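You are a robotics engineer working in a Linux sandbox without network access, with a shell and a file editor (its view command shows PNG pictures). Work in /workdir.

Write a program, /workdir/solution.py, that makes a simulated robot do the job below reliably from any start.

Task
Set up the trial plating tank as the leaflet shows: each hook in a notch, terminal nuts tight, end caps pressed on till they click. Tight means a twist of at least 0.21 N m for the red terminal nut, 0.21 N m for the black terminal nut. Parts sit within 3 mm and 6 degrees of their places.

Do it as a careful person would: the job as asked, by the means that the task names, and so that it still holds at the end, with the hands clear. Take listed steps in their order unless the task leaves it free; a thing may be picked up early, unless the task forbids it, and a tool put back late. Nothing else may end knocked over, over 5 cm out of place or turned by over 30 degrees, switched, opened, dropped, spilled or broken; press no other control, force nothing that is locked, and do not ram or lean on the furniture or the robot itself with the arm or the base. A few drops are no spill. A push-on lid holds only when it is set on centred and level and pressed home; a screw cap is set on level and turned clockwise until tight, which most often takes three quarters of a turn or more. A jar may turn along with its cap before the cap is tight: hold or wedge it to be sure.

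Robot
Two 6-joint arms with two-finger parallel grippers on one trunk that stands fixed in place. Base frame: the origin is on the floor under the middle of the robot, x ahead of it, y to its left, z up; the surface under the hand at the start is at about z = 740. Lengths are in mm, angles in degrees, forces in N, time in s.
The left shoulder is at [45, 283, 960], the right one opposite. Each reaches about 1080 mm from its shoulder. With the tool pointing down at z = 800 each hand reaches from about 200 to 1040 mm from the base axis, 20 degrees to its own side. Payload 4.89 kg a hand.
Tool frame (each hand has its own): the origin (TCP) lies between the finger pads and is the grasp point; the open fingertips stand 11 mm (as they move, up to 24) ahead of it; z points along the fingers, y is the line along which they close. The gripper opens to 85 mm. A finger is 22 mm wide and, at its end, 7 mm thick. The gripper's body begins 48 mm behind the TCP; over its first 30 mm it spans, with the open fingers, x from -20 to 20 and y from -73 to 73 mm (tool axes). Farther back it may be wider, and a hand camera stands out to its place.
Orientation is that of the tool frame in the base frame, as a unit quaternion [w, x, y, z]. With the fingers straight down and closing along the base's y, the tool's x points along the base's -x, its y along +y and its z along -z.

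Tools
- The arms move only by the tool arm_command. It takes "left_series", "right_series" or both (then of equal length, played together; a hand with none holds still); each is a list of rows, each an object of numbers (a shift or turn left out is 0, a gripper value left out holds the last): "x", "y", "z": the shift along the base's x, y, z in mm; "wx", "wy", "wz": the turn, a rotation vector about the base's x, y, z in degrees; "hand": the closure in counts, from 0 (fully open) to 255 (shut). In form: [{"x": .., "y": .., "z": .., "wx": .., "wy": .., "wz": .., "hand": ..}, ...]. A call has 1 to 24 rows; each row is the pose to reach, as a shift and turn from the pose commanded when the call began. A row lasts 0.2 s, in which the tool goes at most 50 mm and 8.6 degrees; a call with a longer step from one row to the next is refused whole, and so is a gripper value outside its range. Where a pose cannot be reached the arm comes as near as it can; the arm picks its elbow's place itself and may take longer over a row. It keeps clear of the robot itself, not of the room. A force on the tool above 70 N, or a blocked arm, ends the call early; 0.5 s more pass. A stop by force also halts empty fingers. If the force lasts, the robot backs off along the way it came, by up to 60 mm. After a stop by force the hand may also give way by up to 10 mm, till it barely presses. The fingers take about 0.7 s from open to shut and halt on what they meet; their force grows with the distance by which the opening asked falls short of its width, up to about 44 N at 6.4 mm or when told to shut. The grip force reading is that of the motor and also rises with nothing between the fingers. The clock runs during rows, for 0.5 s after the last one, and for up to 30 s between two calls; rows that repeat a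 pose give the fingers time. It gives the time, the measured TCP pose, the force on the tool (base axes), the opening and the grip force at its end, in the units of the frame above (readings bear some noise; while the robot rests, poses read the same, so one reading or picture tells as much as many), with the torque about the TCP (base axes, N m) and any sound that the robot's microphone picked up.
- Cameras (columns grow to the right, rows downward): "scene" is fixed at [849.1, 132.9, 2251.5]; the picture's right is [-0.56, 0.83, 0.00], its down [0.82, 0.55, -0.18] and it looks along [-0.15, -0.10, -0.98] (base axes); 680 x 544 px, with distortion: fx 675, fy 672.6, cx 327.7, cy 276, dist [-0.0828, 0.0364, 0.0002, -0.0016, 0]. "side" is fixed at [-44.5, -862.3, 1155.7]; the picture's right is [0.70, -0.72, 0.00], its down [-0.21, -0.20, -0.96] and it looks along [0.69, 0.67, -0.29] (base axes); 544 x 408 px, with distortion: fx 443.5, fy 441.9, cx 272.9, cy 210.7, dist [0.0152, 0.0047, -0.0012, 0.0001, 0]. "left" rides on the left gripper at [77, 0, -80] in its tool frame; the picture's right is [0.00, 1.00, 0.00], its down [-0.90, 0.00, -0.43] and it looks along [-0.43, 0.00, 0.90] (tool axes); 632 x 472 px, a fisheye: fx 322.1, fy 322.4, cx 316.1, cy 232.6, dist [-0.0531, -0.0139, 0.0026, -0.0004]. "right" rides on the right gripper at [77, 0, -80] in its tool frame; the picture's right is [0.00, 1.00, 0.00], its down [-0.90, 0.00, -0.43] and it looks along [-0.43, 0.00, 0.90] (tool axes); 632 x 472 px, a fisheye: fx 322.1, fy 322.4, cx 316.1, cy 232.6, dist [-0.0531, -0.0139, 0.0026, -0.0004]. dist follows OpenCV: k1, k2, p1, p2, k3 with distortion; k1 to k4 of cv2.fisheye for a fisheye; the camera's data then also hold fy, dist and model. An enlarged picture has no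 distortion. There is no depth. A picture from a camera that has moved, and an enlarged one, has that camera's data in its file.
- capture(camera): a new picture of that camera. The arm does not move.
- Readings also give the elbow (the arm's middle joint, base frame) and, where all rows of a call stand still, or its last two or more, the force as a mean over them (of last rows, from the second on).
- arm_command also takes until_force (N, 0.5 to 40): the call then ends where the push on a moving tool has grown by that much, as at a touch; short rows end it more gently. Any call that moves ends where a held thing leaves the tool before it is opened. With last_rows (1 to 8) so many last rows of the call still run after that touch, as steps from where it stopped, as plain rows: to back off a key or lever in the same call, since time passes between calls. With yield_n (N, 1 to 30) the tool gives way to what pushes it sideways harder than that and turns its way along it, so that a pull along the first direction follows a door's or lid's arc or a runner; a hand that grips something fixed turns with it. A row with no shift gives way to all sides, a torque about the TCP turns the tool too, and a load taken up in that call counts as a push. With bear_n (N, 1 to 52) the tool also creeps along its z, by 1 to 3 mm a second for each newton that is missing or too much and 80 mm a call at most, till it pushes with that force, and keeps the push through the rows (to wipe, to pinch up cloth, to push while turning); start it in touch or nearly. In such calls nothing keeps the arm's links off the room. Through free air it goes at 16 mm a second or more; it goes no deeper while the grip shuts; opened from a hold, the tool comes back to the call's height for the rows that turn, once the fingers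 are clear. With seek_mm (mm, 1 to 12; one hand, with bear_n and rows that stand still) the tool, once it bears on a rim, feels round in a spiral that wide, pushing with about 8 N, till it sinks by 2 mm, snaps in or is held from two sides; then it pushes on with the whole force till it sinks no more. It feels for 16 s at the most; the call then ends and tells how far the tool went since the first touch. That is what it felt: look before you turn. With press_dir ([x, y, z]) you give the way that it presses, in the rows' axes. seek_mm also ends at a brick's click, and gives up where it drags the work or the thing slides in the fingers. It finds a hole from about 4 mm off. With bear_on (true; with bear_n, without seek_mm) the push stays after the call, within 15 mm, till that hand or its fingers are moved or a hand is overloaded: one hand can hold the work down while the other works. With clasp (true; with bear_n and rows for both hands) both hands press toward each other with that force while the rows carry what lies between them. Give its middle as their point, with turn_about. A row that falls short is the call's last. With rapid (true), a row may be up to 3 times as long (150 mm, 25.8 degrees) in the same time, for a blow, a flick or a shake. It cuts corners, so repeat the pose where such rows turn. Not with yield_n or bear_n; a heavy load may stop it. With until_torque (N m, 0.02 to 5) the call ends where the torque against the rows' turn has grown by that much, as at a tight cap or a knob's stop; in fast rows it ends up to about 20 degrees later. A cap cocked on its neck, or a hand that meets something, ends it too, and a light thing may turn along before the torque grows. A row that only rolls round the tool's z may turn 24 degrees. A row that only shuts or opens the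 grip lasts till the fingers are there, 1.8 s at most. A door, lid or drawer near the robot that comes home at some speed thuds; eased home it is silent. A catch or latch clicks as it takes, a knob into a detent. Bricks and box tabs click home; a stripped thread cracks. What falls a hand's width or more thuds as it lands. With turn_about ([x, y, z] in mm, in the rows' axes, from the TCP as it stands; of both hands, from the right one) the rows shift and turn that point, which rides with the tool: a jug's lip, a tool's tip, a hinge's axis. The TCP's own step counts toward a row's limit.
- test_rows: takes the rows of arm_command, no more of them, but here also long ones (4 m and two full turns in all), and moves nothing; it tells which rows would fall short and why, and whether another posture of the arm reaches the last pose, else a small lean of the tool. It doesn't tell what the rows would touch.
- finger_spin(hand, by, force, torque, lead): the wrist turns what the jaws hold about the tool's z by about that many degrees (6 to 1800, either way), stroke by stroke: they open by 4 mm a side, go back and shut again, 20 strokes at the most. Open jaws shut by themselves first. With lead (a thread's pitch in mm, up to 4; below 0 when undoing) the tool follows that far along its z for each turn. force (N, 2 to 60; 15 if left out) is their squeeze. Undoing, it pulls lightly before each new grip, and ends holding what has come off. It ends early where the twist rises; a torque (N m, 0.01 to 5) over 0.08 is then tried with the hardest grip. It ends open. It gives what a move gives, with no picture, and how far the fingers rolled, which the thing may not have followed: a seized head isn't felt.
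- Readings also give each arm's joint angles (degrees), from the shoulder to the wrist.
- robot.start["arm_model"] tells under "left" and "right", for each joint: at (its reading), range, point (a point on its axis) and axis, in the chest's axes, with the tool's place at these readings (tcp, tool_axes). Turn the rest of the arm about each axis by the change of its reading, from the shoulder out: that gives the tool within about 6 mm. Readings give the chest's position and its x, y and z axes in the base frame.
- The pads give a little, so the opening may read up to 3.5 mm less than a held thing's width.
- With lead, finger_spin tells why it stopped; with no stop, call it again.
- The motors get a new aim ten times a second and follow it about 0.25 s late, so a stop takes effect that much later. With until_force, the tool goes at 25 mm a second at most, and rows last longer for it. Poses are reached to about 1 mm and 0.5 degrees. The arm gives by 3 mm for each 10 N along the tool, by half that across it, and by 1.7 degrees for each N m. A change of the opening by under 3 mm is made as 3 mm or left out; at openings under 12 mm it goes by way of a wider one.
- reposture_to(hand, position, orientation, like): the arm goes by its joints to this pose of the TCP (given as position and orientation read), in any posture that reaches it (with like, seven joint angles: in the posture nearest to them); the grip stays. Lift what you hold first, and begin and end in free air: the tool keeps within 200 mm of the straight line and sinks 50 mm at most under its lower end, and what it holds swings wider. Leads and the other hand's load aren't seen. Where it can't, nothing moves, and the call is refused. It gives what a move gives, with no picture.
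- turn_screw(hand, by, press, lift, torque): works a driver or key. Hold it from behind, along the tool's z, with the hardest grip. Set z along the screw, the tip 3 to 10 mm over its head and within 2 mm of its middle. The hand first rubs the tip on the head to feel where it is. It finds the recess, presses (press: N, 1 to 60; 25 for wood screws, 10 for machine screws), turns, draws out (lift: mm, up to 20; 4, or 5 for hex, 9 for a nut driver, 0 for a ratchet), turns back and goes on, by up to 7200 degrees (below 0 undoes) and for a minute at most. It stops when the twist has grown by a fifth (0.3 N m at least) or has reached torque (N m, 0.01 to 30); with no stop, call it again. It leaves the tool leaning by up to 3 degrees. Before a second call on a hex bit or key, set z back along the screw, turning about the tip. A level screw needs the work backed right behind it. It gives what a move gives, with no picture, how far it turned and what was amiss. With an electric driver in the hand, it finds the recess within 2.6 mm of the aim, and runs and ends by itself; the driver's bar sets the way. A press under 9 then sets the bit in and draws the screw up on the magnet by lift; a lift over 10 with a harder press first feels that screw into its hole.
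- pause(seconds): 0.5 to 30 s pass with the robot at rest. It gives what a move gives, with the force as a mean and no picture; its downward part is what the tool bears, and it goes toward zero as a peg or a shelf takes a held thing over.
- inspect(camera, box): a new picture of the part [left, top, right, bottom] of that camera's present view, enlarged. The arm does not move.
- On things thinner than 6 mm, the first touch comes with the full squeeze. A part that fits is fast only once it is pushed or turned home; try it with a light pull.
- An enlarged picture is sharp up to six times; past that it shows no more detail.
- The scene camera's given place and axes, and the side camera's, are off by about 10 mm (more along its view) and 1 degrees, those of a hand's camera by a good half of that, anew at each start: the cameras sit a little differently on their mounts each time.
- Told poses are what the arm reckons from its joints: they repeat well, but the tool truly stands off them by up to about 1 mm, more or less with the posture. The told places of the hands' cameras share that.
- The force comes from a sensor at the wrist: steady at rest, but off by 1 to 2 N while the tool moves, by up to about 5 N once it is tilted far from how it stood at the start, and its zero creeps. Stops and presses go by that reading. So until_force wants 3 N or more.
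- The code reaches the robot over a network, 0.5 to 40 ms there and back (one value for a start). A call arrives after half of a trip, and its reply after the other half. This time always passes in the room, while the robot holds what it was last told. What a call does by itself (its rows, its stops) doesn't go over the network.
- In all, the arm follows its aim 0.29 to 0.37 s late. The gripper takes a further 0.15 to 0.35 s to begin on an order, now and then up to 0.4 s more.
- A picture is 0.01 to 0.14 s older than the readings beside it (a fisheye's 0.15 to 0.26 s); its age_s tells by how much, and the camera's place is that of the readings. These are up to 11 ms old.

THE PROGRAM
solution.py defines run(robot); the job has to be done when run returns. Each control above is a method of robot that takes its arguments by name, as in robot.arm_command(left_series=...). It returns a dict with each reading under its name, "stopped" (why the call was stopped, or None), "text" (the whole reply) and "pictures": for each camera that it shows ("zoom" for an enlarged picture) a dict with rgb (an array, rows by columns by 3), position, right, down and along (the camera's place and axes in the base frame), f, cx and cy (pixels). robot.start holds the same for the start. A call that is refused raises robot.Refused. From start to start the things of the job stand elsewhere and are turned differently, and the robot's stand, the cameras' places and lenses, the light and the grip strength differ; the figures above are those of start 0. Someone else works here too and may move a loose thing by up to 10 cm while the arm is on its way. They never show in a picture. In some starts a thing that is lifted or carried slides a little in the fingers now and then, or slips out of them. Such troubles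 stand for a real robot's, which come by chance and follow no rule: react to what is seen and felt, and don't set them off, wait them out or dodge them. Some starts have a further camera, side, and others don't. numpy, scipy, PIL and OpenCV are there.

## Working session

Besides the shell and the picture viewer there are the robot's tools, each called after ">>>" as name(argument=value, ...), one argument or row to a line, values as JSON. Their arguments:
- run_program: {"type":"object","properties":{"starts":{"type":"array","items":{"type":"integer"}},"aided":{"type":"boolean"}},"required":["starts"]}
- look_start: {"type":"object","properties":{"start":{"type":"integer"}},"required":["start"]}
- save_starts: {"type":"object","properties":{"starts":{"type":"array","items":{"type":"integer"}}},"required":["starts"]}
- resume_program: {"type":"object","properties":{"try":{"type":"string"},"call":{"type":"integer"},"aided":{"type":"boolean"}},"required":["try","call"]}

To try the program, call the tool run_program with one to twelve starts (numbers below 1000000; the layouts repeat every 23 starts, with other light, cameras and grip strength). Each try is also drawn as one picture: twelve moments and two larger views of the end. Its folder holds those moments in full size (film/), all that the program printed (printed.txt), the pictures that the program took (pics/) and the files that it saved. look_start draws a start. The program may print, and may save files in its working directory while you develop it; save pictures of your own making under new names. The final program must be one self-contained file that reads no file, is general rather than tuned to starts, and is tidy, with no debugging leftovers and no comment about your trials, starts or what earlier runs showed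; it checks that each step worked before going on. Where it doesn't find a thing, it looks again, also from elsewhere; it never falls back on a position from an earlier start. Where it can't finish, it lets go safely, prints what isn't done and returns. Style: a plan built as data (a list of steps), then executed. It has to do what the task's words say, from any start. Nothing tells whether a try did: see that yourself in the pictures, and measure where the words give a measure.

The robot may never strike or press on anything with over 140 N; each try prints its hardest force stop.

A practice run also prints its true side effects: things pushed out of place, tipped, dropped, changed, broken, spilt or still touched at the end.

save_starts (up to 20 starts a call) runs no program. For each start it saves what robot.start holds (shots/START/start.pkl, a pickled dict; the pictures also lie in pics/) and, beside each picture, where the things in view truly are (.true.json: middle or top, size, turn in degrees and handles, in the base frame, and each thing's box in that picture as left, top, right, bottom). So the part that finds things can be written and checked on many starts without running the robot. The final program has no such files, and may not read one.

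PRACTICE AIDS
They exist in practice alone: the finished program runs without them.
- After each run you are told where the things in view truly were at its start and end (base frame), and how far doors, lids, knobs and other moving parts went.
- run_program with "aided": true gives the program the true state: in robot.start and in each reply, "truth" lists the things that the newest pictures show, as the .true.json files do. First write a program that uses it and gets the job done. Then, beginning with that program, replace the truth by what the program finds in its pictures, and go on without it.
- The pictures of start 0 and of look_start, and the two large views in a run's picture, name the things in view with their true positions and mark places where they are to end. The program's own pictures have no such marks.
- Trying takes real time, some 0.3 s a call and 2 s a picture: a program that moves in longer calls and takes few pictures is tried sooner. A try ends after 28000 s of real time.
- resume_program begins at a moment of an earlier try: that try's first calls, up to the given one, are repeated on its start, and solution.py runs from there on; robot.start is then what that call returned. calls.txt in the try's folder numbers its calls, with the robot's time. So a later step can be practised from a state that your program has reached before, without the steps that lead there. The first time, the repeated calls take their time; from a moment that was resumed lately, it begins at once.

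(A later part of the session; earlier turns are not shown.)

```bash
cd /workdir; cat src/60_scout* src/70_grips*
```

```text
# ---------------------------------------------------------------------------------------------
# Looking: the overview, close looks, and the search for what is missing
# ---------------------------------------------------------------------------------------------

OVERVIEW = {  # the camera's place, the spot of the bench that it looks at, its heading
    "right": [((420, -200, 1200), (560, -150), 0), ((330, -100, 1200), (330, -100), 0),
              ((380, -20, 1170), (600, -130), -20), ((560, 50, 1230), (680, -120), -60),
              ((620, -150, 1250), (760, -200), -30), ((710, -100, 1260), (880, -170), -20),
              ((750, -330, 1260), (920, -380), 0), ((740, -430, 1260), (900, -620), -30),
              ((740, -620, 1260), (890, -540), 30), ((600, -680, 1220), (880, -620), 10),
              ((620, -620, 1220), (720, -450), 80), ((420, -620, 1170), (600, -420), 60),
              ((560, -480, 1220), (490, -340), 100), ((440, -620, 1200), (330, -600), 100),
              ((520, -720, 1220), (520, -680), 20), ((330, -500, 1200), (350, -620), -20),
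              ((400, -500, 1220), (500, -480), 0), ((350, -380, 1170), (600, -330), 30),
              ((450, -300, 1170), (820, -150), 10), ((600, -380, 1250), (760, -400), 0),
              ((480, -330, 1200), (620, -500), -45), ((600, -280, 1220), (480, -280), -70),
              ((330, -250, 1200), (330, -400), -60)],
    "left": [((420, 200, 1200), (560, 200), 0), ((330, 250, 1200), (330, 100), -40), ((380, 20, 1170), (620, 130), 20),
             ((560, -50, 1230), (700, 120), 60), ((560, 160, 1220), (490, 20), -100), ((450, 200, 1170), (820, 50), -10),
             ((620, 150, 1250), (760, 200), 30), ((720, 130, 1260), (870, 130), 20), ((720, 330, 1260), (880, 500), 40),
             ((600, 380, 1250), (760, 330), 0), ((760, 560, 1260), (880, 480), -20), ((620, 600, 1220), (740, 350), -80),
             ((420, 620, 1170), (620, 380), -60), ((420, 420, 1200), (350, 420), -40), ((350, 380, 1170), (600, 330), -30)],
}
UNSEEN = Shape([box((200, 1500), 1500, (0, 900)), box((800, 1500), 1500, (0, 1000)), box((880, 1500), 1500, (0, 1120))],
               grain=900)
LIKELY, SURE, CONFIRMED = 0.44, 0.57, 0.46


def disc(middle, radius):
    return middle + np.vstack([radius * bearing(np.arange(0, 360, 30)), radius / 2 * bearing(np.arange(15, 360, 60)), [0 * EZ]])


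class Scout:
    def __init__(self, rig):
        self.rig, self.world = rig, rig.world

    def missing(self):
        known = [thing.kind for thing in self.world.things] + [arm.held.kind for arm in self.rig.arms if arm.held]
        counts = {kind: count - known.count(kind) for kind, count in STOCK.items()}
        return {kind: count for kind, count in counts.items() if count > 0}

    def overview(self):
        views = []
        for arm in self.rig.arms:
            if not arm.other.parked:
                arm.other.park()
            for eye, spot, way in OVERVIEW[arm.name]:
                with suppress(Setback):
                    arm.travel(arm.aimed(np.array(eye, float), np.array([*spot, BENCH]), way, 17))
                    views.append(arm.picture())
        return views

    def survey(self):
        """Calibrate the cameras and find everything."""
        self.world.things = [Thing("unseen", UNSEEN, np.eye(4))]
        views = self.overview()
        calibrate(self.rig.arms, views)
        self.world.things = []
        finder = Finder(self.world, views)
        for kind in FIXTURES:
            finder.find(kind, 1, LIKELY)
        if not self.world.all("tank"):
            raise Setback("the tank was not found")
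        found = self.harvest(finder, LIKELY)
        self.note_clutter(finder)
        self.follow_up(finder, found)
        self.note_clutter(finder)

    def harvest(self, finder, least):
        """Find what is missing in these views; what was found may account for what hid another."""
        found = []
        while True:
            new = [thing for kind, count in self.missing().items() if kind not in FIXTURES
                   for thing in finder.find(kind, count, least)]
            found += new
            if not any(thing.kind in HANGERS for thing in new):
                return found

    def note_clutter(self, finder):
        """Take strong lines that nothing accounts for as the tops of other things; tall ones reach to the wall."""
        lines, weights = finder.unexplained(400)
        points, whose = along_lines(lines, 5)
        height, gap = points[:, 2] - self.world.top, self.world.gaps(points, 0, far=200, bench=False, clutter=False)
        apart = (np.abs(points[:, 1] - self.world.tank.middle[1]) > 330) & (gap > 45)
        apart &= (height < 55) | (points[:, 0] > self.wall - 330)
        least = np.where(apart, 3.2, np.where(height < 30, 6, 20))
        points = points[(height > 3) & (gap > 9) & (weights[whose] > least)]
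        tall = points[points[:, 2] > self.world.top + 40]
        tall = tall[self.world.gaps(tall, 0, far=60, bench=False, clutter=False) > 45]
        cells = np.unique((tall // 12).astype(int), axis=0) * 12 + 6
        backs = [np.array([x, y, z]) + (back, 0, -drop) for x, y, z in cells for drop in np.arange(0, z - self.world.top, 20)
                 for back in (range(0, 200, 25) if x > self.wall - 260 else (0,))]
        self.world.clutter = cKDTree(np.vstack([points, np.unique(np.array(backs).reshape(-1, 3) // 8, axis=0) * 8 + 4]))

    @property
    def wall(self):
        shelves = self.world.all("shelf")
        return shelves[0].pose[0, 3] + 225 if shelves else self.world.tank.middle[0] + 400

    def follow_up(self, finder, found, wanted=None):
        """Look closely at doubtful finds, then at the likeliest places for what is still missing."""
        for thing in sorted(found, key=lambda thing: thing.score):
            if thing.score < SURE and thing in self.world.things:
                self.confirm(thing)
        x, y = np.meshgrid(np.arange(250, self.wall - 10, 20), np.arange(-760, 560, 20))
        cells = np.c_[x.ravel(), y.ravel(), np.full(x.size, self.world.top + 14)]
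        cells = cells[self.world.gaps(cells, 0, bench=False, clutter=False) > 1]
        for shelf in self.world.all("shelf"):
            under = apply(inverse(shelf.pose), cells)
            cells = cells[(under[:, 0] < 60) | (np.abs(under[:, 1]) > 215)]
        blind = np.clip(1 - sum(view.sees(cells, self.world.things) for view in finder.views) / 7, 0.02, 1)
        unvisited, around = np.ones(len(cells)), cdist(cells, cells) < 75
        for _ in range(14):
            kinds = [kind for kind in self.missing() if kind not in FIXTURES and wanted in (None, kind)]
            if not kinds:
                return
            lines, weights = finder.lines
            points, whose = along_lines(lines, 5)
            hints = [(points, np.minimum(weights[whose], 8) / 12 * (points[:, 2] < self.world.top + 120))]
            hints += [(spot[None], 14 / (2 + rank)) for kind in kinds if kind in SMALL
                      for rank, spot in enumerate(finder.spots(SPOTS[kind])[:4])]
            signs = sum(((cdist(cells[:, :2], p[:, :2]) < 14) * w).sum(1) for p, w in hints)
            kin = [group for group in (HANGERS + SMALL + ("rack",), INSTRUMENTS + BARS + ("stand",))
                   if set(group) & set(kinds)]
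            kin = np.array([thing.middle for thing in self.world.all("tank", *sum(kin, ()))])
            promise = (blind + np.minimum(signs, 3)) * unvisited * np.exp(-cdist(cells, kin).min(1) / 130)
            near = around[(around @ promise).argmax()]
            place = np.average(cells[near], 0, promise[near] + 1e-9)
            unvisited[norm(cells - place) < 85] *= 0.12
            self.comb(place, 85, cells[near][np.argsort(-promise[near])[:24]])

    def comb(self, place, radius, points=None, views=()):
        """Look at a place from all sides and find what is missing there."""
        ring = disc(place, radius)
        views = list(views) + self.look(ring if points is None else points, 6, ring, views)
        found = self.harvest(Finder(self.world, views), CONFIRMED) if len(views) > 2 else []
        for thing in found:
            if thing.score < SURE - 0.05 and norm(thing.middle - place) > 20:
                self.confirm(thing, False)

    def search(self, kind, place):
        """Find a lost part again: round the place, else over the whole bench."""
        self.comb(np.array([place[0], place[1], self.world.top + 14]), 140)
        if kind in self.missing():
            finder = Finder(self.world, self.overview())
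            self.follow_up(finder, self.harvest(finder, LIKELY), kind)

    def confirm(self, thing, comb=True):
        """Look closely at a thing and mend its pose; if it is not there, forget it and look round."""
        points = apply(thing.pose, thing.shape.points)
        frame_points = np.vstack([points, disc(thing.middle, 45)])
        views, points = [], points[::max(1, len(points) // 40)]
        for count in (3, 2):
            views += self.look(points, count, frame_points, views, (thing,))
            best = Finder(self.world, views).best_twin([thing.kind], thing.pose, (thing,))
            if best.score > CONFIRMED + 0.05 * (count == 3):
                thing.pose, thing.score = best.pose, best.score
                self.refresh(views, thing)
                return True
        self.world.things.remove(thing)
        if comb:
            self.comb(np.array([*thing.middle[:2], self.world.top + 14]), 110, None, views)
        return False

    def refresh(self, views, *but):
        """Mend the poses of other loose things that these views show well."""
        finder = Finder(self.world, views)
        for thing in self.world.without(*but):
            if thing.kind in STOCK and thing.kind not in FIXTURES and not thing.seat:
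                points = apply(thing.pose, thing.shape.points[::7])
                if sum(view.sees(points, self.world.without(thing)).mean() > 0.6 for view in views) > 2:
                    better = finder.tested(thing.kind, thing.pose, False, (thing,))
                    if better.score > SURE - 0.05:
                        thing.pose, thing.score = better.pose, better.score

    def viewpoints(self, arm, points, frame_points, count, earlier, skip):
        """Tool poses from which an arm's camera sees the points from different sides, and their worth."""
        target = (frame_points.min(0) + frame_points.max(0)) / 2
        ways = np.array([bearing(a) * np.sin(t) + EZ * np.cos(t) for t in np.radians((9, 24, 40, 56))
                         for a in np.arange(0, 360, 60 if t < 0.2 else 24)])
        nearest = max(230, 2.3 * norm(frame_points - target).max())
        eyes = np.vstack([target + ways * (nearest + further) for further in (0, 100, 220)])
        poses = arm.aimed(eyes[:, None], target, np.arange(0, 360, 45))
        q = arm.joints(poses)
        usable = np.isfinite(q[..., 0]) & (poses[..., 2, 2] < -0.45)
        others = [thing for thing in self.world.without(*skip)
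                  if thing.kind in FIXTURES + ("leaflet",) or norm(thing.middle - target) < thing.shape.radius + 70]
        seen = np.ones((len(eyes), len(points)), bool)
        for other in others:
            local = inverse(other.pose)
            seen &= ~other.shape.hides(np.tile(apply(local, points), (len(eyes), 1)),
                                       np.repeat(apply(local, eyes), len(points), 0)).reshape(seen.shape)
        ways, need = unit(eyes - target), np.ones(len(points))
        merit = (nearest / norm(eyes - target)) ** 0.6 * (0.7 + 0.3 * ways[:, 2])
        for view in earlier:
            merit *= np.clip(angle_between(ways, view.eye - target) / 35, 0.1, 1)
        chosen, worth, last = [], 0, arm.angles
        while len(chosen) < count and usable.any():
            gain = merit * (seen @ need + 0.01) * usable.any(1)
            k = gain.argmax()
            options = np.nonzero(usable[k])[0]
            gap = arm.clearance(q[k, options], False)
            usable[k] = False
            if gap.max() > 18:
                effort = norm((q[k, options] - last) * (1, 1, 1, 1, 1, 0.7)) + 1e3 * (gap < 18) - 4 * gap
                chosen.append(poses[k, options[effort.argmin()]])
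                last, worth, need = q[k, options[effort.argmin()]], worth + gain[k], need * np.where(seen[k], 0.65, 1)
                merit *= np.clip(angle_between(ways, ways[k]) / 35, 0.1, 1)
        return chosen, worth

    def look(self, points, count, frame_points=None, earlier=(), skip=(), arms=None):
        """Pictures of the points from different sides, with the frame's points in them."""
        frame_points = points if frame_points is None else frame_points
        plans = [(arm, *self.viewpoints(arm, points, frame_points, count, earlier, skip))
                 for arm in arms or self.rig.arms if not arm.held]
        arm, poses, _ = max(plans, key=lambda plan: plan[2] * (1 if plan[0].parked else 1.15))
        views = []
        while poses:
            with suppress(Setback):
                arm.travel(poses.pop(int(norm(arm.joints(np.array(poses)) - arm.angles).argmin())))
                views.append(arm.picture(frame_points))
        return views


# ---------------------------------------------------------------------------------------------
# Grips. A hold is the tool's pose in the frame of the part that it holds.
# ---------------------------------------------------------------------------------------------

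ALL_ROUND = bearing(np.arange(0, 180, 15))
GAPE, NARROW_GAPE = 14.0, 7.0


def grip_sites(kind):
    """Where a part may be pinched: a point between the pads, the axes along which they may close, the width."""
    if kind in HANGERS:
        thickness = np.ptp(SHAPES[kind].boxes[-1, :, 1])
        return ([((0, y, z), [EX], 20) for y, z in ((0, 6), (2, -4), (9.7, -14), (9.7, -24))]
                + [((0, 9.8, z), [EX], 38) for z in (-47, -65, -88)]
                + [((0, 0, 0), [EY], 23.4)] + [((0, 9.8, z), [EY], thickness) for z in (-55, -85)])
    if kind in BARS:
        ridges = SHAPES[kind].boxes[3:, :, 0].mean(1)
        return ([((x, 0, 7), [EY], 13.2) for x in (0, -18, 18, -36, 36, -65, 65)]
                + [((x, 0, 7.5), [EZ], 15) for x in ridges])
    if kind in SMALL:
        height, width = SHAPES[kind].bounds[1, 2], 2 * SHAPES[kind].bounds[1, 0]
        return [((0, 0, 0.62 * height), ALL_ROUND, width), ((0, 0, height / 2), [EZ], height)]
    head, rod = {"heater": (26, 13.6), "thermometer": (32, 5.9), "air pipe": (24, 7.8)}[kind]
    return [((0, 0, 18 if kind == "heater" else 9), ALL_ROUND, head)] + [((0, 0, z), ALL_ROUND[::2], rod) for z in (-30, -60)]


def looseness(kind, holds, width):
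    """A cost for each hold, from how little of the pads touches the part; infinite if it cannot be had."""
    shape, tip = SHAPES[kind], finger_reach(width)
    pad = np.array([(x, 0, tip - z) for x in range(-10, 11, 2) for z in np.r_[0.5:8, 9:36:2]])
    touch = np.all([shape.distance(apply(holds, pad + EY * side * (width / 2 - 0.5))) < 0 for side in SIDES], 0)
< truncated lines 256-318 >
...How far over its seat it may be let go."""
        return (0, 3, 6) if self.kind in HANGERS + INSTRUMENTS else (0,)


@dataclass
class Move:
    """What to do next with a part: pick, seat, pass or rest it. The part is to be at the pose, and
    the arm's tool at the hold, its fingers open by gape more than the width."""
    cost: float
    action: str = None
    part: Thing = None
    arm: Arm = None
    pose: np.ndarray = None
    hold: np.ndarray = None
    width: float = 0.0
    gape: float = GAPE
    drop: float = 0.0
    way_out: np.ndarray = None


NO_MOVE = Move(np.inf)
PASS_COST, REST_COST, STAND_OFF = 2.0, 4.5, 70.0


def tilt_of(tools):
    return angle_between(tools[..., :3, 2], -EZ)


def share_well(hold, width, theirs, their_width):
    """Can a gripper come, shut and open at their hold while another has this hold on the same part?"""
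    own, fingers, to_own = gripper_balls(width, True), finger_shape(width), inverse(hold) @ theirs
    for gape, back in ((GAPE, 0), (0, 0), (GAPE, 25)):
        balls = gripper_balls(their_width + gape, True)
        centres = apply(to_own @ shift(z=-back), balls[:, :3])
        if ((fingers.distance(centres) - balls[:, 3]).min() < 2.5
                or (cdist(centres, own[:, :3]) - balls[:, 3:] - own[:, 3]).min() < 3):
            return False
    return True


def cheapest(moves):
    return min(moves, key=lambda move: move.cost, default=NO_MOVE)


class Planner:
    """Chooses the moves that take one part to the seat of a step; with no step, to a free place on the bench."""

    def __init__(self, rig, part, step):
        self.rig, self.world, self.part, self.step = rig, rig.world, part, step
        self.holds, self.widths, self.costs = grips(part.kind)
        self.skip, self._takers, self._places = (part,), {}, None

    def strain(self, arm, tools, opening, stand_off=None):
        """A cost for the tool at each pose, from its tilt and from how near it comes to things and
        to the joints' limits; infinite where it cannot be. stand_off is a shift that must be free too."""
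        q, cost = arm.joints(tools), (tilt_of(tools) / 55) ** 2
        cost += np.maximum(0, 1 - np.minimum(q - arm.limits[0], arm.limits[1] - q).min(1) / 15)
        cost[~np.isfinite(cost)] = np.inf
        balls, worst, snagged = gripper_balls(opening, True), np.full(len(tools), 9.0), np.zeros(len(tools), bool)
        for share in (0,) if stand_off is None else (0, 1, 0.15, 0.4, 0.7):
            k = np.nonzero(np.isfinite(cost))[0]
            there = moved(tools[k], share * np.broadcast_to(stand_off, (len(tools), 3))[k]) if share else tools[k]
            centres = apply(there, balls[:, :3])
            gap = np.where((centres[..., 2] - balls[:, 3]).min(1) < self.world.top + 0.2, -1.0, 9.0)
            gap[gap > 0] = self.world.clearance(centres[gap > 0], balls[:, 3], self.skip, 5, bench=False, clutter=False)
            if share in (0, 1):
                links = arm.clearance(arm.joints(there[gap > 1]), False, opening, self.skip, links_only=not share)
                gap[gap > 1] = np.where(links > 4, gap[gap > 1], -1)
                snagged[k[gap > 1]] |= self.world.snags(centres[gap > 1, ::3], balls[::3, 3])
            worst[k] = np.minimum(worst[k], gap)
            cost[worst < 1] = np.inf
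        return cost + 0.3 * np.maximum(4.5 - worst, 0) + 2.5 * snagged

    def seating(self, arm, hold, width):
        """The best way to seat the part with this hold."""
        step = self.step
        if step is None or not self.suits(hold[None], width)[0]:
            return NO_MOVE
        seats = self.world.tank.pose @ shift(*step.place) @ turn(EZ, np.array(step.turns))
        for drop in step.drops:
            tools = moved(seats, drop * EZ) @ hold
            cost = self.strain(arm, tools, width + 10, (step.entry + 25) * EZ) + 0.15 * drop
            usable = np.isfinite(cost)
            cost[usable] = np.maximum(cost[usable], self.strain(arm, tools[usable], width + 10, -STAND_OFF * tools[usable, :3, 2]))
            if np.isfinite(cost).any():
                effort = np.nan_to_num(np.abs(arm.joints(tools)[:, 5])) / 400
                return Move(cost.min(), "seat", self.part, arm, seats[(cost + effort).argmin()], hold, width, drop=drop)
        return NO_MOVE

    def suits(self, holds, widths):
        """Which holds can seat this kind of part at all."""
        kind, tilt = self.part.kind, tilt_of(holds)
        tips = holds[:, :3, 3] + holds[:, :3, 2] * np.reshape(finger_reach(widths), (-1, 1))
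        if kind in SMALL:
            return (tilt < 5) & (tips[:, 2] > (7 if kind in NUTS else 3))
        if kind in BARS:
            return (tilt < 50) & (np.abs(holds[:, 1, 1]) > 0.9) & (np.abs(tips[:, 0]) < 45)
        return (tilt < 50) & (tips[:, 2] > (-15 if kind in HANGERS else -4))

    def takers(self, arm):
        """The best ways for an arm to seat the part if it may take it as it likes."""
        if arm not in self._takers:
            options = np.nonzero(self.suits(self.holds, self.widths))[0] if self.step else np.zeros(0, int)
            if len(self.step.turns if self.step else ()) > 2:
                options = options[np.abs(self.holds[options, 1, 1]) > 0.999]
            merit = self.costs[options] + (tilt_of(self.holds[options]) / 55) ** 2
            moves = [(k, self.seating(arm, self.holds[k], self.widths[k]))
                     for k in options[np.argsort(merit)][:140 if self.part.kind in BARS else 14]]
            self._takers[arm] = sorted(((move.cost + self.costs[k], move) for k, move in moves if move.action),
                                       key=lambda pair: pair[0])
        return self._takers[arm]

    def passing(self, arm, hold, width, limit):
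        """The best way to hand the part to the other arm for seating."""
        rolls = turn(EZ, np.arange(0, 360, 45) if self.step and len(self.step.turns) > 2 else np.zeros(1))
        tries = 0
        for cost, taker in self.takers(arm.other):
            if cost + PASS_COST >= limit or tries > 5:
                break
            for theirs in rolls @ taker.hold:
                if share_well(hold, width, theirs, taker.width) and share_well(theirs, taker.width, hold, width):
                    tries += 1
                    strain, where = self.meeting(arm, hold, width, theirs, taker.width)
                    if np.isfinite(strain):
                        return Move(cost + PASS_COST + strain, "pass", self.part, arm.other, where, theirs, taker.width)
        return NO_MOVE

    def meeting(self, arm, hold, width, theirs, their_width):
        """Cost and pose of the part at which both arms can have their holds on it."""
        level = frame(-(hold[:3, 2] + theirs[:3, 2]) + 1e-3, hold[:3, 2] - theirs[:3, 2] + 1e-3 * EX).T
        turns = np.array([turn(EZ, np.arange(0, 360, 20)) @ turn(EX, a) @ turn(EY, b) @ pose(level)
                          for a in (0, -35, 35, -70, 70) for b in (0, -25, 25)]).reshape(-1, 4, 4)
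        places = np.array([(x, y, self.world.top + z) for x in (400, 500) for y in (0, -150, 150) for z in (170, 280)])
        poses = moved(turns @ shift(*-self.part.shape.middle), places[:, None]).reshape(-1, 4, 4)
        over_tank = (np.abs(apply(inverse(self.world.tank.pose), places)[:, :2]) < (190, 150)).all(1)
        cost = np.repeat((places[:, 2] - self.world.top) / 500 + over_tank, len(turns))
        sides = ((arm, hold, width), (arm.other, theirs, their_width))
        for one, its, _ in sides:
            for tools in (poses @ its, poses @ its @ shift(z=-STAND_OFF)):
                q = one.joints(tools)
                cost += 0.1 * (tilt_of(tools) / 55) ** 2 + np.maximum(0, 1 - np.minimum(q - one.limits[0], one.limits[1] - q).min(1) / 20)
        best = np.argsort(cost)[:min(60, np.isfinite(cost).sum())]
        for k in np.array_split(best, 4):
            if not len(k):
                break
            joints = [one.joints(poses[k] @ its) for one, its, _ in sides]
            (a, a_sizes), (b, b_sizes) = (one.balls(q, size + GAPE, False) for (one, _, size), q in zip(sides, joints))
            apart = norm(a[:, :, None] - b[:, None]) - a_sizes[:, None] - b_sizes
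            gap = np.minimum(apart[:, :LINKS].min((1, 2)), apart[:, :, :LINKS].min((1, 2)))
            for one, its, size in sides:
                for back in (0, STAND_OFF):
                    gap = np.minimum(gap, one.clearance(one.joints(poses[k] @ its @ shift(z=-back)), False, size + GAPE, self.skip))
            gap = np.minimum(gap, self.world.clearance(apply(poses[k], self.part.shape.sparse_skin), 0, self.skip))
            if gap.max() > 25:
                return cost[k[(gap > 25).argmax()]], poses[k[(gap > 25).argmax()]]
        return np.inf, None

    def free_places(self):
        """The two roomiest places near the front of the bench."""
        if self._places is None:
            cells = np.array([(x, y, self.world.top + 8) for x in range(350, 520, 25) for y in range(-500, 500, 25)], float)
            merit = self.world.gaps(cells, 0, self.skip, 150, bench=False) - 0.08 * np.abs(cells[:, 1]) - 0.1 * np.abs(cells[:, 0] - 420)
            first = cells[merit.argmax()]
            self._places = [first, cells[(merit - 1e3 * (norm(cells - first) < 180)).argmax()]]
        return self._places

    def resting(self, arm, hold, width):
        """The best way to put the part down where it is easy to take up again."""
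        shape, poses, cost = self.part.shape, [], []
        for down, further in rests(self.part.kind):
            lying = pose(frame(-unit(down), (0.6, 0.1, 0.8)).T) @ shift(*-shape.middle)
            if tilt_of(lying @ hold) < 62 and abs((lying @ hold)[2, 1]) < 0.3:
                lying = moved(lying, EZ * (1 - apply(lying, shape.skin)[:, 2].min()))
                poses += [moved(turn(EZ, np.arange(0, 360, 30)) @ lying, (*place[:2], self.world.top)) for place in self.free_places()]
                cost += [REST_COST * (1 + further)] * 24
        if not poses:
            return NO_MOVE
        poses, cost = np.vstack(poses), np.array(cost)
        cost += 0.15 * np.maximum(0, 30 - self.world.clearance(apply(poses, shape.sparse_skin), 0, self.skip, bench=False))
        cost += self.strain(arm, poses @ hold, width + GAPE, -STAND_OFF * (poses @ hold)[:, :3, 2])
        return Move(cost.min(), "rest", self.part, arm, poses[cost.argmin()], hold, width) if np.isfinite(cost.min()) else NO_MOVE

    def onward(self, arm, hold, width, limit=np.inf):
        """The best next move for an arm that has this hold on the part."""
        best = self.seating(arm, hold, width)
        if min(best.cost, limit) > PASS_COST + 0.5:
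            best = cheapest([best, self.passing(arm, hold, width, min(best.cost, limit))])
        if min(best.cost, limit) > REST_COST:
            best = cheapest([best, self.resting(arm, hold, width)])
        return best

    def way_out(self, arm, hold, width):
        """Cost and corners (as shifts) of the best way to take the part out into free air."""
        part, tool = self.part, self.part.pose @ hold
        skin, balls = apply(part.pose, part.shape.skin), gripper_balls(width, True)
        loose = [thing for thing in self.world.without(part) if thing.kind in STOCK and thing.kind not in FIXTURES and not thing.seat]
        axis = np.linspace(0, part.shape.bounds[0, 2], 30)[:, None] * EZ
        holders = [thing for thing in self.world.all("stand", "tank") if (part.kind in INSTRUMENTS or part.seat)
                   and thing.shape.distance(apply(inverse(thing.pose) @ part.pose, axis)).min() < -1.5]
        back, headings = -tool[:3, 2], bearing(np.degrees(np.arctan2(-tool[1, 2], -tool[0, 2])) + np.array([0, 45, -45, 90, -90, 180]))
        ways = [[part.pose[:3, 2] * 125]] if holders else [[70 * EZ], [150 * EZ], [6 * EZ, 130 * back]] + [
            [rise * EZ, run * way, 70 * EZ] for run in (30, 80, 150) for rise in (5, 22) for way in headings]
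        fixed, best = [part, *loose, *holders], (np.inf, None)
        allowed = np.minimum(self.world.gaps(skin, 0, fixed, bench=False, clutter=False) - 1, 1.5)
        for number, legs in enumerate(ways):
            if 0.03 * number > best[0]:
                break
            corners = np.cumsum(legs, 0)
            shifts = np.vstack([np.linspace(a, b, int(norm(b - a) / 5) + 2)[1:] for a, b in zip([0 * EZ, *corners], corners)])
            if (self.world.clearance(skin + corners[-1], 0, [part], 12) < 10 or not arm.reaches(moved(tool, shifts)).all()
                    or (self.world.gaps(skin + shifts[:, None], 0, fixed, 3, bench=False, clutter=False) < allowed).any()
                    or arm.clearance(arm.joints(moved(tool, corners[-1:])), False, width, [part])[0] < 4
                    or self.world.clearance(apply(moved(tool, shifts[::2]), balls[:, :3]), balls[:, 3], [part, *loose], 3, clutter=False).min() < 0.2):
                continue
            brushes = self.world.clearance(skin + shifts[:, None], 0, self.world.without(*loose), 3, bench=False, clutter=False).min() < -1
            cost = 0.03 * number + 2 * brushes
            best = min(best, (cost, corners), key=lambda pair: pair[0])
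        return best

    def picking(self):
        """The best way to pick the part up from where it lies."""
        options, tools = [], self.part.pose @ self.holds
        for arm, width in itertools.product(self.rig.arms, np.unique(self.widths)):
            k = np.nonzero((self.widths == width) & (tilt_of(tools) < 80) & (np.abs(tools[:, 2, 1]) < 0.6))[0]
            for gape, extra in ((GAPE, 0), (NARROW_GAPE, 1)):
                cost = self.strain(arm, tools[k], width + gape, -STAND_OFF * tools[k, :3, 2]) + self.costs[k] + extra
                cost += 3 * np.abs(tools[k, 2, 1]) * (abs(self.part.pose[2, 2]) < 0.3)
                for failed in self.part.failed:
                    cost += 2 * np.exp(-norm(self.holds[k, :3, 3] - failed[:3, 3]) / 12)
                options += [(c, arm, j, gape) for c, j in zip(cost, k) if np.isfinite(c)]
                k = k[~np.isfinite(cost)]
        best, tried = NO_MOVE, []
        for cost, arm, k, gape in sorted(options, key=lambda option: option[0]):
            hold, width = self.holds[k], self.widths[k]
            if cost >= best.cost or len(tried) > 150:
                break
            if any(one is arm and dot(hold[:3, :3], other[:3, :3]).min() > 0.99 and norm(hold[:3, 3] - other[:3, 3]) < 9
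                   for one, other in tried):
                continue
            onward = self.onward(arm, hold, width, best.cost - cost).cost
            tried += [(arm, hold)] * bool(np.isfinite(onward))
            if cost + onward < best.cost:
                extra, way_out = self.way_out(arm, hold, width)
                best = cheapest([best, Move(cost + onward + extra, "pick", self.part, arm, self.part.pose, hold, width, gape, 0, way_out)])
        return best
```

```bash
cd /workdir; cat src/80_work* src/90_job*; cat w/trace.py; cat w/x1.py; cat w/mk.py; cat w/tr.sh; cat w/lib.py
```

```text
# ---------------------------------------------------------------------------------------------
# Carrying the moves out
# ---------------------------------------------------------------------------------------------

IN_FINGERS = (8, 0.7, 8, 1.5, 20, 1.5)
ON_BENCH = (4, 4, 0.7, 1, 1, 5)
HOVER, PLAIN = 25.0, 0.33


def differ(A, B):
    """How far apart two poses are: shift in mm and turn in degrees."""
    return norm(A[:3, 3] - B[:3, 3]), norm(rotvec(A[:3, :3] @ B[:3, :3].T))


class Worker:
    def __init__(self, rig, scout):
        self.rig, self.scout, self.world = rig, scout, rig.world

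    @property
    def carrier(self):
        return next((arm for arm in self.rig.arms if arm.held), None)

    def seated(self, step):
        return next((thing for thing in self.world.things if thing.seat is step), None)

    def do(self, step):
        for _ in range(12):
            if self.seated(step):
                return True
            try:
                self.advance(step)
            except Setback as setback:
                trace('SETBACK', str(setback))
                if 'no move' in str(setback):
                    return False
                self.recover()
        return False

    def advance(self, step):
        """Make the next move towards a step's end."""
        arm = self.carrier
        if arm:
            move = Planner(self.rig, arm.held, step).onward(arm, inverse(arm.grip), arm.width)
        else:
            if step.kind in self.scout.missing() and all(part.seat for part in self.world.all(step.kind)):
                self.scout.search(step.kind, self.world.tank.middle)
            move = cheapest(Planner(self.rig, part, step).picking() for part in self.world.all(step.kind) if not part.seat)
        if not move.action:
            raise Setback("no move was found")
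        {"pick": self.pick, "pass": self.hand_over, "rest": self.put_down, "seat": self.seat}[move.action](move, step)

    def recover(self):
        for arm in self.rig.arms:
            if arm.held and not self.holds(arm):
                part, place = arm.held, apply(arm.pose @ arm.grip, arm.held.shape.middle)
                arm.held = None
                self.scout.search(part.kind, place)

    # --- seeing

    def holds(self, arm):
        return abs(arm.opening - arm.width + 1.5) < 3.5

    def sight(self, arm, part):
        """Is the part still where it was seen? Mends its pose."""
        view, others = arm.picture(apply(part.pose, part.shape.sparse_skin), 25), self.world.without(part)
        T, tally = fit(part.shape, part.pose, [view], others, (2, 1.2, 0.7, 0.5), ON_BENCH)
        trace('sight', support(tally), T[:3, 3] - part.pose[:3, 3], differ(T, part.pose))
        if support(tally) < PLAIN or norm(apply(T, part.shape.middle) - part.middle) > 3:
            return False
        part.pose = T
        return True

    def gauge(self, arm, views=None):
        """Measure how the part sits in the fingers."""
        part = arm.held
        views = views or [arm.picture(apply(arm.pose @ arm.grip, part.shape.sparse_skin), 25)]
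        tool, found = arm.pose, []
        for swings in ((0,), (-8, 8, -16, 16, -26, 26, -38, 38, -52, 52)):
            for swing in swings:
                guess = tool @ shift(z=14) @ turn(EY, swing) @ shift(z=-14) @ arm.grip
                T, tally = fit(part.shape, guess, views, (), (3, 1.8, 1, 0.6, 0.4), IN_FINGERS, tool[:3, :3], apply(tool, 14 * EZ))
                found.append((support(tally), T))
            score, T = max(found, key=lambda pair: pair[0])
            if score > 0.5:
                break
        D = inverse(tool) @ T @ inverse(arm.grip)
        trace('gauge', score, D[:3, 3], rotvec(D[:3, :3]), arm.opening)
        note(views[0], [(part.shape, T)])
        if score > PLAIN:
            arm.grip = inverse(tool) @ T
        return score > PLAIN

    def locate_tank(self, view, arm):
        """Mend the tank's pose, and that of all that is seated on it."""
        tank = self.world.tank
        others = self.world.without(tank) + [Thing("load", arm.held.shape, arm.pose @ arm.grip)]
        T, tally = fit(tank.shape, tank.pose, [view], others, (2.5, 1.5, 0.8, 0.5), (4, 4, 0.05, 0.01, 0.01, 1))
        trace('tank', support(tally), T[:3, 3] - tank.pose[:3, 3], differ(T, tank.pose))
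        note(view, [(tank.shape, T), (arm.held.shape, arm.pose @ arm.grip)])
        change = T @ inverse(tank.pose)
        for thing in self.world.things:
            if thing is tank or thing.seat:
                thing.pose = change @ thing.pose

    # --- touching

    def feel(self, arm, goal, force=6.0, step=2.0):
        """Go straight to a pose, slowly, or until the tool meets something. Gives what is left of the way."""
        stopped = arm.follow(between(arm.pose, goal, step, 2), until_force=force)
        trace('feel', stopped and stopped[:60], goal[:3, 3] - arm.pose[:3, 3], arm.reading('ft_force'))
        return arm.miss(goal)[0]

    def take(self, arm, part, tool, width):
        """Go in from the stand-off and close the fingers on the part."""
        arm.line(tool @ shift(z=-40))
        arm.settle(tool @ shift(z=-40))
        if self.feel(arm, tool, 8, 4) > 2.5:
            raise Setback(f"the fingers were stopped on their way to the {part.kind}")
        arm.spread(0)
        arm.width = width
        trace('closed', arm.opening, width, arm.reading('ft_force'), arm.reading('grasp_force'))
        if not self.holds(arm):
            raise Setback(f"the fingers did not close on the {part.kind}")

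    def let_go(self, arm, gape):
        """Open the fingers and draw them back. Gives the part, which stays where it is."""
        part, arm.held = arm.held, None
        part.pose = arm.pose @ arm.grip
        arm.spread(arm.width + gape)
        self.feel(arm, arm.pose @ shift(z=-STAND_OFF), 12, 5)
        return part

    # --- the four moves

    def pick(self, move, step):
        arm, part = move.arm, move.part
        arm.spread(move.width + move.gape)
        arm.travel(part.pose @ move.hold @ shift(z=-STAND_OFF))
        if not self.sight(arm, part) and not part.confirmed:
            part.confirmed = self.scout.confirm(part)
            return
        part.confirmed, tool = False, part.pose @ move.hold
        try:
            self.take(arm, part, tool, move.width)
        except Setback:
            part.failed.append(move.hold)
            arm.spread(move.width + move.gape)
            self.feel(arm, tool @ shift(z=-STAND_OFF), 15, 5)
            self.scout.confirm(part)
            raise
        self.world.things.remove(part)
        here = arm.pose
        arm.held, arm.grip = part, inverse(here) @ part.pose
        arm.grip[1, 3] = inverse(move.hold)[1, 3]
        for corner in move.way_out:
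            if self.feel(arm, moved(here, corner), 20, 5) > 4:
                raise Setback(f"the {part.kind} did not come free")
        self.gauge(arm)

    def hand_over(self, move, step):
        taker, giver, part = move.arm, move.arm.other, move.part
        taker.spread(move.width + GAPE)
        giver.travel(move.pose @ inverse(giver.grip))
        taker.travel(move.pose @ move.hold @ shift(z=-STAND_OFF))
        points = apply(giver.pose @ giver.grip, part.shape.sparse_skin)
        views = [arm.picture(points, 25) for arm in (taker, giver)]
        for view in views:
            view.blinds = [one.blinds[0] for one in views]
        self.gauge(giver, views)
        T = giver.pose @ giver.grip
        self.take(taker, part, T @ move.hold, move.width)
        self.let_go(giver, GAPE)
        taker.held, taker.grip = part, inverse(taker.pose) @ T
        giver.park()
        self.gauge(taker)

    def put_down(self, move, step):
        arm = move.arm
        arm.travel(moved(move.pose, 40 * EZ) @ move.hold)
        self.gauge(arm)
        self.feel(arm, moved(move.pose, 6 * EZ) @ inverse(arm.grip), 6, 5)
        self.feel(arm, moved(move.pose, -4 * EZ) @ inverse(arm.grip), 3, 1)
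        part = self.let_go(arm, GAPE)
        part.failed = []
        self.world.things.append(part)
        part.confirmed = self.scout.confirm(part)

    def seat(self, move, step):
        arm, part = move.arm, move.part
        place = inverse(self.world.tank.pose) @ move.pose
        hover = moved(move.pose, (step.entry + HOVER) * EZ)
        arm.travel(hover @ move.hold)
        view = arm.picture(np.vstack([apply(hover, part.shape.sparse_skin), disc(move.pose[:3, 3], 50)]), 25)
        self.gauge(arm, [view])
        self.locate_tank(view, arm)
        seat, hold = self.world.tank.pose @ place, inverse(arm.grip)
        if step.kind in HANGERS:
            aside = 5 * seat[:3, 1]
            arm.line(moved(seat, step.entry * EZ + aside) @ hold)
            self.feel(arm, moved(seat, 27 * EZ + aside) @ hold, 6, 5)
            top = 25
        else:
            top = step.entry + 5
        arm.line(moved(seat, top * EZ) @ hold)
        arm.settle(moved(seat, top * EZ) @ hold)
        self.feel(arm, moved(seat, (top - 16) * EZ) @ hold, 5, 1.5) if top > 20 else None
        if top > 40:
            self.feel(arm, moved(seat, 8 * EZ) @ hold, 6, 5)
        self.feel(arm, moved(seat, (move.drop or -2) * EZ) @ hold, 5, 1.5)
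        trace('height', (inverse(seat) @ arm.pose @ arm.grip)[:3, 3])
        if step.kind in NUTS:
            for _ in range(4):
                r = self.rig.call("finger_spin", hand=arm.name, by=1050, force=20, torque=0.3, lead=1.25)
                trace(str({k: v for k, v in r.items() if k[:4] not in ('left', 'righ', 'ches', 'text', 'pict')}))
                trace('height', (inverse(seat) @ arm.pose @ arm.grip)[:3, 3], arm.reading('wrist_torque'))
                if r['fingers rolled'] < 800:
                    break
        if step.kind == "cap":
            self.feel(arm, moved(seat, -12 * EZ) @ hold, 32, 1)
            trace(str(self.rig.readings.get('heard')))
            trace('height', (inverse(seat) @ arm.pose @ arm.grip)[:3, 3])
        self.let_go(arm, 10)
        part.pose, part.seat = seat, step
        self.world.things.append(part)
        view = arm.picture(apply(seat, part.shape.sparse_skin), 25)
        T, tally = fit(part.shape, seat, [view], self.world.without(part), (3, 1.5, 0.7, 0.5), (3, 3, 3, 3, 3, 5))
        trace('check', support(tally), (inverse(seat) @ T)[:3, 3], rotvec((inverse(seat) @ T)[:3, :3]))
        note(view, [(part.shape, T)])


# ---------------------------------------------------------------------------------------------
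# The job, in the leaflet's order
# ---------------------------------------------------------------------------------------------

ON_BAR, IN_NOTCH = DECK + BAR_END, DECK + NOTCH
PLAN = [
    Step("heater in its hole", "heater", (-70, HOLE_Y, DECK)),
    Step("thermometer in its hole", "thermometer", (0, HOLE_Y, DECK)),
    Step("air pipe in its hole", "air pipe", (70, HOLE_Y, DECK)),
    Step("front anode bar", "anode bar", (0, FRONT_Y, DECK)),
    Step("cathode bar", "cathode bar", (0, MIDDLE_Y, DECK)),
    Step("back anode bar", "anode bar", (0, BACK_Y, DECK)),
    Step("front red nut", "red nut", (POST_X, FRONT_Y, ON_BAR)),
    Step("black nut", "black nut", (-POST_X, MIDDLE_Y, ON_BAR)),
    Step("back red nut", "red nut", (POST_X, BACK_Y, ON_BAR)),
    Step("front end cap", "cap", (-POST_X, FRONT_Y, ON_BAR)),
    Step("middle end cap", "cap", (POST_X, MIDDLE_Y, ON_BAR)),
    Step("back end cap", "cap", (-POST_X, BACK_Y, ON_BAR)),
    *(Step(f"panel at {x} mm", "panel", (x, MIDDLE_Y, IN_NOTCH)) for x in (-60, 0, 60)),
    *(Step(f"{name} anode at {x} mm", "anode", (x, y, IN_NOTCH))
      for name, y in (("front", FRONT_Y), ("back", BACK_Y)) for x in (-40, 40)),
]
# ---- dev tracing (never in the final program)
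import json as _json, time as _time, pickle as _pickle, traceback as _tb
_LOG=dict(views=[]); _OUT=open('trace.txt','w'); _T0=_time.time(); _RIG=[]; _DEPTH=[0]; _TAG=['over']; _CALLS=[0]
def _fmt(v):
    if isinstance(v,Thing): return '<%s %s z%s s%.2f>'%(v.kind,np.round(v.middle).astype(int).tolist() if v.pose is not None else '',np.round(v.pose[:3,2],2).tolist(),v.score)
    if isinstance(v,Move): return _desc(v)
    if isinstance(v,Arm): return v.name
    if isinstance(v,np.ndarray): return str(np.round(v[:3,3],1).tolist()) if v.shape==(4,4) else str(np.round(v,2).tolist()) if v.size<7 else 'arr'
    if isinstance(v,(list,tuple)): return '['+' '.join(map(_fmt,v))+']' if len(v)<8 and not any(isinstance(x,View) for x in v) else 'n%d'%len(v)
    if isinstance(v,(float,np.floating)): return '%.2f'%v
    if isinstance(v,(str,int,bool,np.bool_,type(None))): return str(v)
    return getattr(v,'label',type(v).__name__)
def trace(*a):
    _OUT.write('%4d c%d p%d %s%s\n'%(_RIG[0].readings['time_s'] if _RIG else 0,_CALLS[0],len(_LOG['views']),' '*_DEPTH[0],' '.join(map(_fmt,a)))); _OUT.flush()
def _wrap(cls,name,before=True):
    f=getattr(cls,name)
    def g(self,*a,**k):
        if before: trace('>',name,*a)
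        _DEPTH[0]+=1
        try: r=f(self,*a,**k)
        except Setback as e: _DEPTH[0]-=1; trace('!',name,str(e)); raise
        _DEPTH[0]-=1
        if r is not None and (before or len(r)): trace('=',name,r)
        return r
    setattr(cls,name,g)
_pic=Arm.picture
def _picture(self,*a,**k):
    v=_pic(self,*a,**k); _CALLS[0]+=1
    _LOG['views'].append(dict(hand=self.name,tag='over' if not a else 'close',pos=self.reading('position').tolist(),opening=self.opening,call=_CALLS[0])); return v
Arm.picture=_picture
_call=Rig.call
def _rcall(self,name,**k):
    if not _RIG: _RIG.append(self)
    r=_call(self,name,**k); _CALLS[0]+=1
    if r['stopped'] and 'until_force' not in k: trace('STOPPED',name,str(r['stopped']))
    return r
Rig.call=_rcall
def dump(rig,name='state'):
    _json.dump(_LOG,open('log.json','w'))
    _pickle.dump(dict(things=[(t.kind,t.pose,t.score,getattr(t.seat,'label',None)) for t in rig.world.things],top=rig.world.top,cal=[(a.mount,a.zeros) for a in rig.arms],clutter=None if rig.world.clutter is None else rig.world.clutter.data),open(name+'.pkl','wb'))
for _n in ('confirm','comb','search'): _wrap(Scout,_n)
_wrap(Finder,'find',False)

def _desc(m):
    if not m.action: return 'NONE'
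    h=m.hold; tip=h[:3,3]+h[:3,2]*finger_reach(m.width)
    return f"{m.action} {m.part.kind} {m.arm.name[0]} c{m.cost:.1f} w{m.width:.0f} tip{tip.round().astype(int).tolist()} rel{tilt_of(h):.0f} tilt{tilt_of(m.pose@h):.0f} at{m.pose[:3,3].round().astype(int).tolist()}"+(f" drop{m.drop}" if m.drop else '')+(' narrow' if m.gape<GAPE else '')
_NOTES=[0]
def note(view,items):
    im=view.rgb[:,:,::-1].copy()
    for k,(shape,T) in enumerate(items):
        p,_=visible_edges(shape,T,view)
        for q in view.project(apply(T,p))[0]: cv2.circle(im,tuple((q*16).astype(int)),14,[(255,0,255),(0,255,0)][k%2],-1,cv2.LINE_AA,4)
    _NOTES[0]+=1; cv2.imwrite('n%03d_c%d.jpg'%(_NOTES[0],_CALLS[0]),im); trace('note',_NOTES[0])
def _key(start): return '%d_%d_%d'%(start['left_position'][0]*10,start['right_position'][1]*10,start['pictures']['scene']['position'][0]*10)
def surveyed(robot):
    import os
    rig=Rig(robot); scout=Scout(rig); f='/workdir/cache/%s.pkl'%_key(robot.start); _RIG.append(rig)
    if os.path.exists(f):
        S=_pickle.load(open(f,'rb'))
        for a,c in zip(rig.arms,S['cal']): a.mount,a.zeros=c
        rig.world.things=[Thing(k,SHAPES[k],T,sc) for k,T,sc,_ in S['things']]; rig.world.top=S['top']; rig.world.clutter=cKDTree(S['clutter'])
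    else:
        scout.survey(); dump(rig,f[:-4])
    dump(rig,'survey')
    return rig,scout
for _n in ('pick','hand_over','put_down','seat','recover'): _wrap(Worker,_n)
def run(robot):
    import os; trace(os.getcwd())
    rig,scout=surveyed(robot); worker=Worker(rig,scout)
    try:
        for k in STEPS:
            trace('STEP',k,PLAN[k]); print(k,worker.do(PLAN[k]),end=' ')
        for arm in rig.arms: arm.park()
    except Exception: trace(_tb.format_exc()); print(_tb.format_exc()[-400:])
    dump(rig); print(int(_time.time()-_T0),int(_time.process_time()))
import glob,sys
def source(): return ''.join(open(f).read() for f in sorted(glob.glob('/workdir/src/*.py')))
if __name__=='__main__':
    s=source()
    for f in sys.argv[1:]: s+='\n\n'+open(f).read()
    open('/workdir/solution.py','w').write(s.rstrip()+'\n'); compile(s,'solution.py','exec'); print(s.count('\n'),'lines')
#!/bin/bash
# tr.sh run [from-pattern] [lines]
sed -e 's/stopped in row \([0-9]*\) (.* hand): the force on the tool c[a-z ]*/touch@\1 /' runs/$1/trace.txt | awk -v pat="$2" 'pat==""||$0~pat{p=1} p' | awk '/ note [0-9]+$/{printf " n%s",$NF; next} {printf "\n%s",$0}' | cut -c1-200 | awk '!seen[$0]++' | sed -e 's/^ *//' -e 's/ p[0-9]* / /' | head -${3:-80}
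import glob,json,pickle,sys,time,os,types
sys.path.insert(0,'/workdir/w')
import mk
open('/workdir/w/_sol.py','w').write(mk.source())
from _sol import *
import _sol as sol
from sheet import sheet
np.set_printoptions(precision=2,suppress=True,linewidth=170)
def loadview(f,arm,pos,opening=85):
    j=json.load(open(f[:-3]+'json')); j['rgb']=cv2.imread(f)[:,:,::-1].copy(); v=View(j,arm.name,pose(frame(j['along'],j['right'])@MOUNT[:3,:3].T,pos)); v.name=f
    v.blinds=[Thing('fingers',finger_shape(opening),None)]; arm.place(v); return v
def draw(v,things,others=(),crop=None,up=1):
    im=v.rgb[:,:,::-1].copy(); im=cv2.resize(im,None,fx=up,fy=up,interpolation=cv2.INTER_CUBIC); allp=[]
    for k,t in enumerate(things):
        p,_=visible_edges(t.shape,t.pose,v,[o for o in others if o is not t])
        px=(v.project(apply(t.pose,p))[0]+0.5)*up-0.5; allp+=list(px)
        for q in px: cv2.circle(im,tuple((q*16).astype(int)),20,[(255,0,255),(0,255,0),(255,128,0),(0,0,255)][k%4],-1,cv2.LINE_AA,4)
    if crop and allp:
        a=np.array(allp); c=(a.min(0)+a.max(0))/2; h=int((a.max(0)-a.min(0)).max()/2*1.15+10)
        im=cv2.getRectSubPix(im,(2*h,2*h),tuple(map(float,c)))
    return im
def truth(s):
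    seen={}
    for f in glob.glob(f'/workdir/shots/{s%23}/pics/*.true.json'):
        for th in json.load(open(f))['things']: seen[(th['name'],tuple(th['centre']))]=th
    return list(seen.values())
class FakeRobot:
    def __init__(s,k): s.start=pickle.load(open(f'/workdir/shots/{k%23}/start.pkl','rb'))
def startof(d): return int(d.rstrip('/').split('start')[-1])
def loadrun(d):
    """uncalibrated views of a survey run: rig, overview views, finger views"""
    rig=Rig(FakeRobot(startof(d))); fs=sorted(glob.glob(d+'/pics/*zoom.png'),key=lambda f:int(os.path.basename(f).split('_')[0]))
    if os.path.exists(d+'/log.json'): meta=json.load(open(d+'/log.json'))['views']
    else: meta=[dict(hand=m[0],tag='over',opening=85,pos=m[1][0]) for m in pickle.load(open(d+'/views.pkl','rb'))]
    out={}
    for f,m in zip(fs,meta):
        v=loadview(f,rig.arms[m['hand']=='left'],m['pos'],m['opening']); v.meta=m; out.setdefault(m['tag'],[]).append(v)
    return rig,out
def plot_lines(L,W,things=(),out='w/a.png',x=(330,1130),y=(-750,600),s=1.4,pts=None):
    im=np.full((int((x[1]-x[0])*s),int((y[1]-y[0])*s),3),255,np.uint8)
    P=lambda X:(np.stack([y[1]-X[...,1],x[1]-X[...,0]],-1)*s*16).astype(int)
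    for X,w in zip(L,W):
        c=cv2.applyColorMap(np.uint8([[np.clip((X[:,2].mean()-735)/160*255,0,255)]]),cv2.COLORMAP_TURBO)[0,0].tolist(); p=P(X)
        cv2.line(im,tuple(p[0]),tuple(p[1]),c,1,cv2.LINE_AA,4)
    if pts is not None:
        for p in P(pts): cv2.circle(im,tuple(p),16,(0,160,0),-1,cv2.LINE_AA,4)
    for t in things:
        for p in P(apply(t.pose,t.shape.points)): cv2.circle(im,tuple(p),10,(255,0,255),-1,cv2.LINE_AA,4)
        cv2.putText(im,'%s %.2f'%(t.kind[:7],t.score),tuple(P(t.middle)//16),0,0.4,(0,0,0),1)
    if out: cv2.imwrite(out,im)
    return im

def prepared(d):
    """calibrated overview with its lines (cached)"""
    rig,V=loadrun(d); views=V['over']
    if not os.path.exists(d+'/prep.pkl'):
        calibrate(rig.arms,views); L,W=raise_lines(views,BENCH); pickle.dump(([(a.mount,a.zeros) for a in rig.arms],L,W),open(d+'/prep.pkl','wb'))
    cal,L,W=pickle.load(open(d+'/prep.pkl','rb'))
    for a,c in zip(rig.arms,cal): a.mount,a.zeros=c
    for vs in V.values():
        for v in vs: rig.arms[v.hand=='left'].place(v)
    return rig,V,L,W
def load_things(rig,d,drop=()):
    rig.world.things=[Thing(k,SHAPES[k],T,s) for k,T,s in pickle.load(open(d+'/things.pkl','rb')) if k not in drop]; rig.world.top=rig.world.tank.pose[2,3]
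def replay(d,state='state'):
    """rig with the run's calibration and things, and its views"""
    rig,V=loadrun(d); S=pickle.load(open(d+'/'+state+'.pkl','rb'))
    for a,c in zip(rig.arms,S['cal']): a.mount,a.zeros=c
    for vs in V.values():
        for v in vs: rig.arms[v.hand=='left'].place(v)
    rig.world.things=[Thing(k,SHAPES[k],T,s) for k,T,s,_ in S['things']]; rig.world.top=S['top']
    rig.world.clutter=None if S['clutter'] is None else cKDTree(S['clutter'])
    V['all']=sorted(sum(V.values(),[]),key=lambda v:v.meta['call'])
    return rig,V
NAMES={'trial tank':'tank','nickel anode':'anode','brass test panel':'panel','immersion heater':'heater','stem thermometer':'thermometer','red terminal nut':'red nut','end cap':'cap','black terminal nut':'black nut'}
def compare(world,s):
    out=[]
    for th in truth(s):
        k=NAMES.get(th['name'],th['name']); c=[t for t in world.all(k)]
        if not c: out.append(f'{k}:MISSING {th["centre"]}'); continue
        t=min(c,key=lambda t:norm(t.middle-th['centre'])); e=norm(t.middle-th['centre']); ti=angle_between(t.pose[:3,2],EZ)-th['tilt']
        if e>3 or abs(ti)>6: out.append(f"{k}{th['centre']} tilt {th['tilt']}: off {e:.0f} {ti:.0f}")
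    return out
def surveyof(s): return [d for d in sorted(glob.glob(f'/workdir/runs/01[12]_start{s}'))][-1]
def keyof(start): return '%d_%d_%d'%(start['left_position'][0]*10,start['right_position'][1]*10,start['pictures']['scene']['position'][0]*10)
def world_of(s):
    rig=Rig(FakeRobot(s)); f=f'/workdir/cache/{keyof(rig.robot.start)}.pkl'; S=pickle.load(open(f if os.path.exists(f) else surveyof(s)+'/state.pkl','rb'))
    for a,c in zip(rig.arms,S['cal']): a.mount,a.zeros=c
    rig.world.things=[Thing(k,SHAPES[k],T,sc) for k,T,sc,_ in S['things']]; rig.world.top=S['top']; rig.world.clutter=cKDTree(S['clutter']); return rig
```

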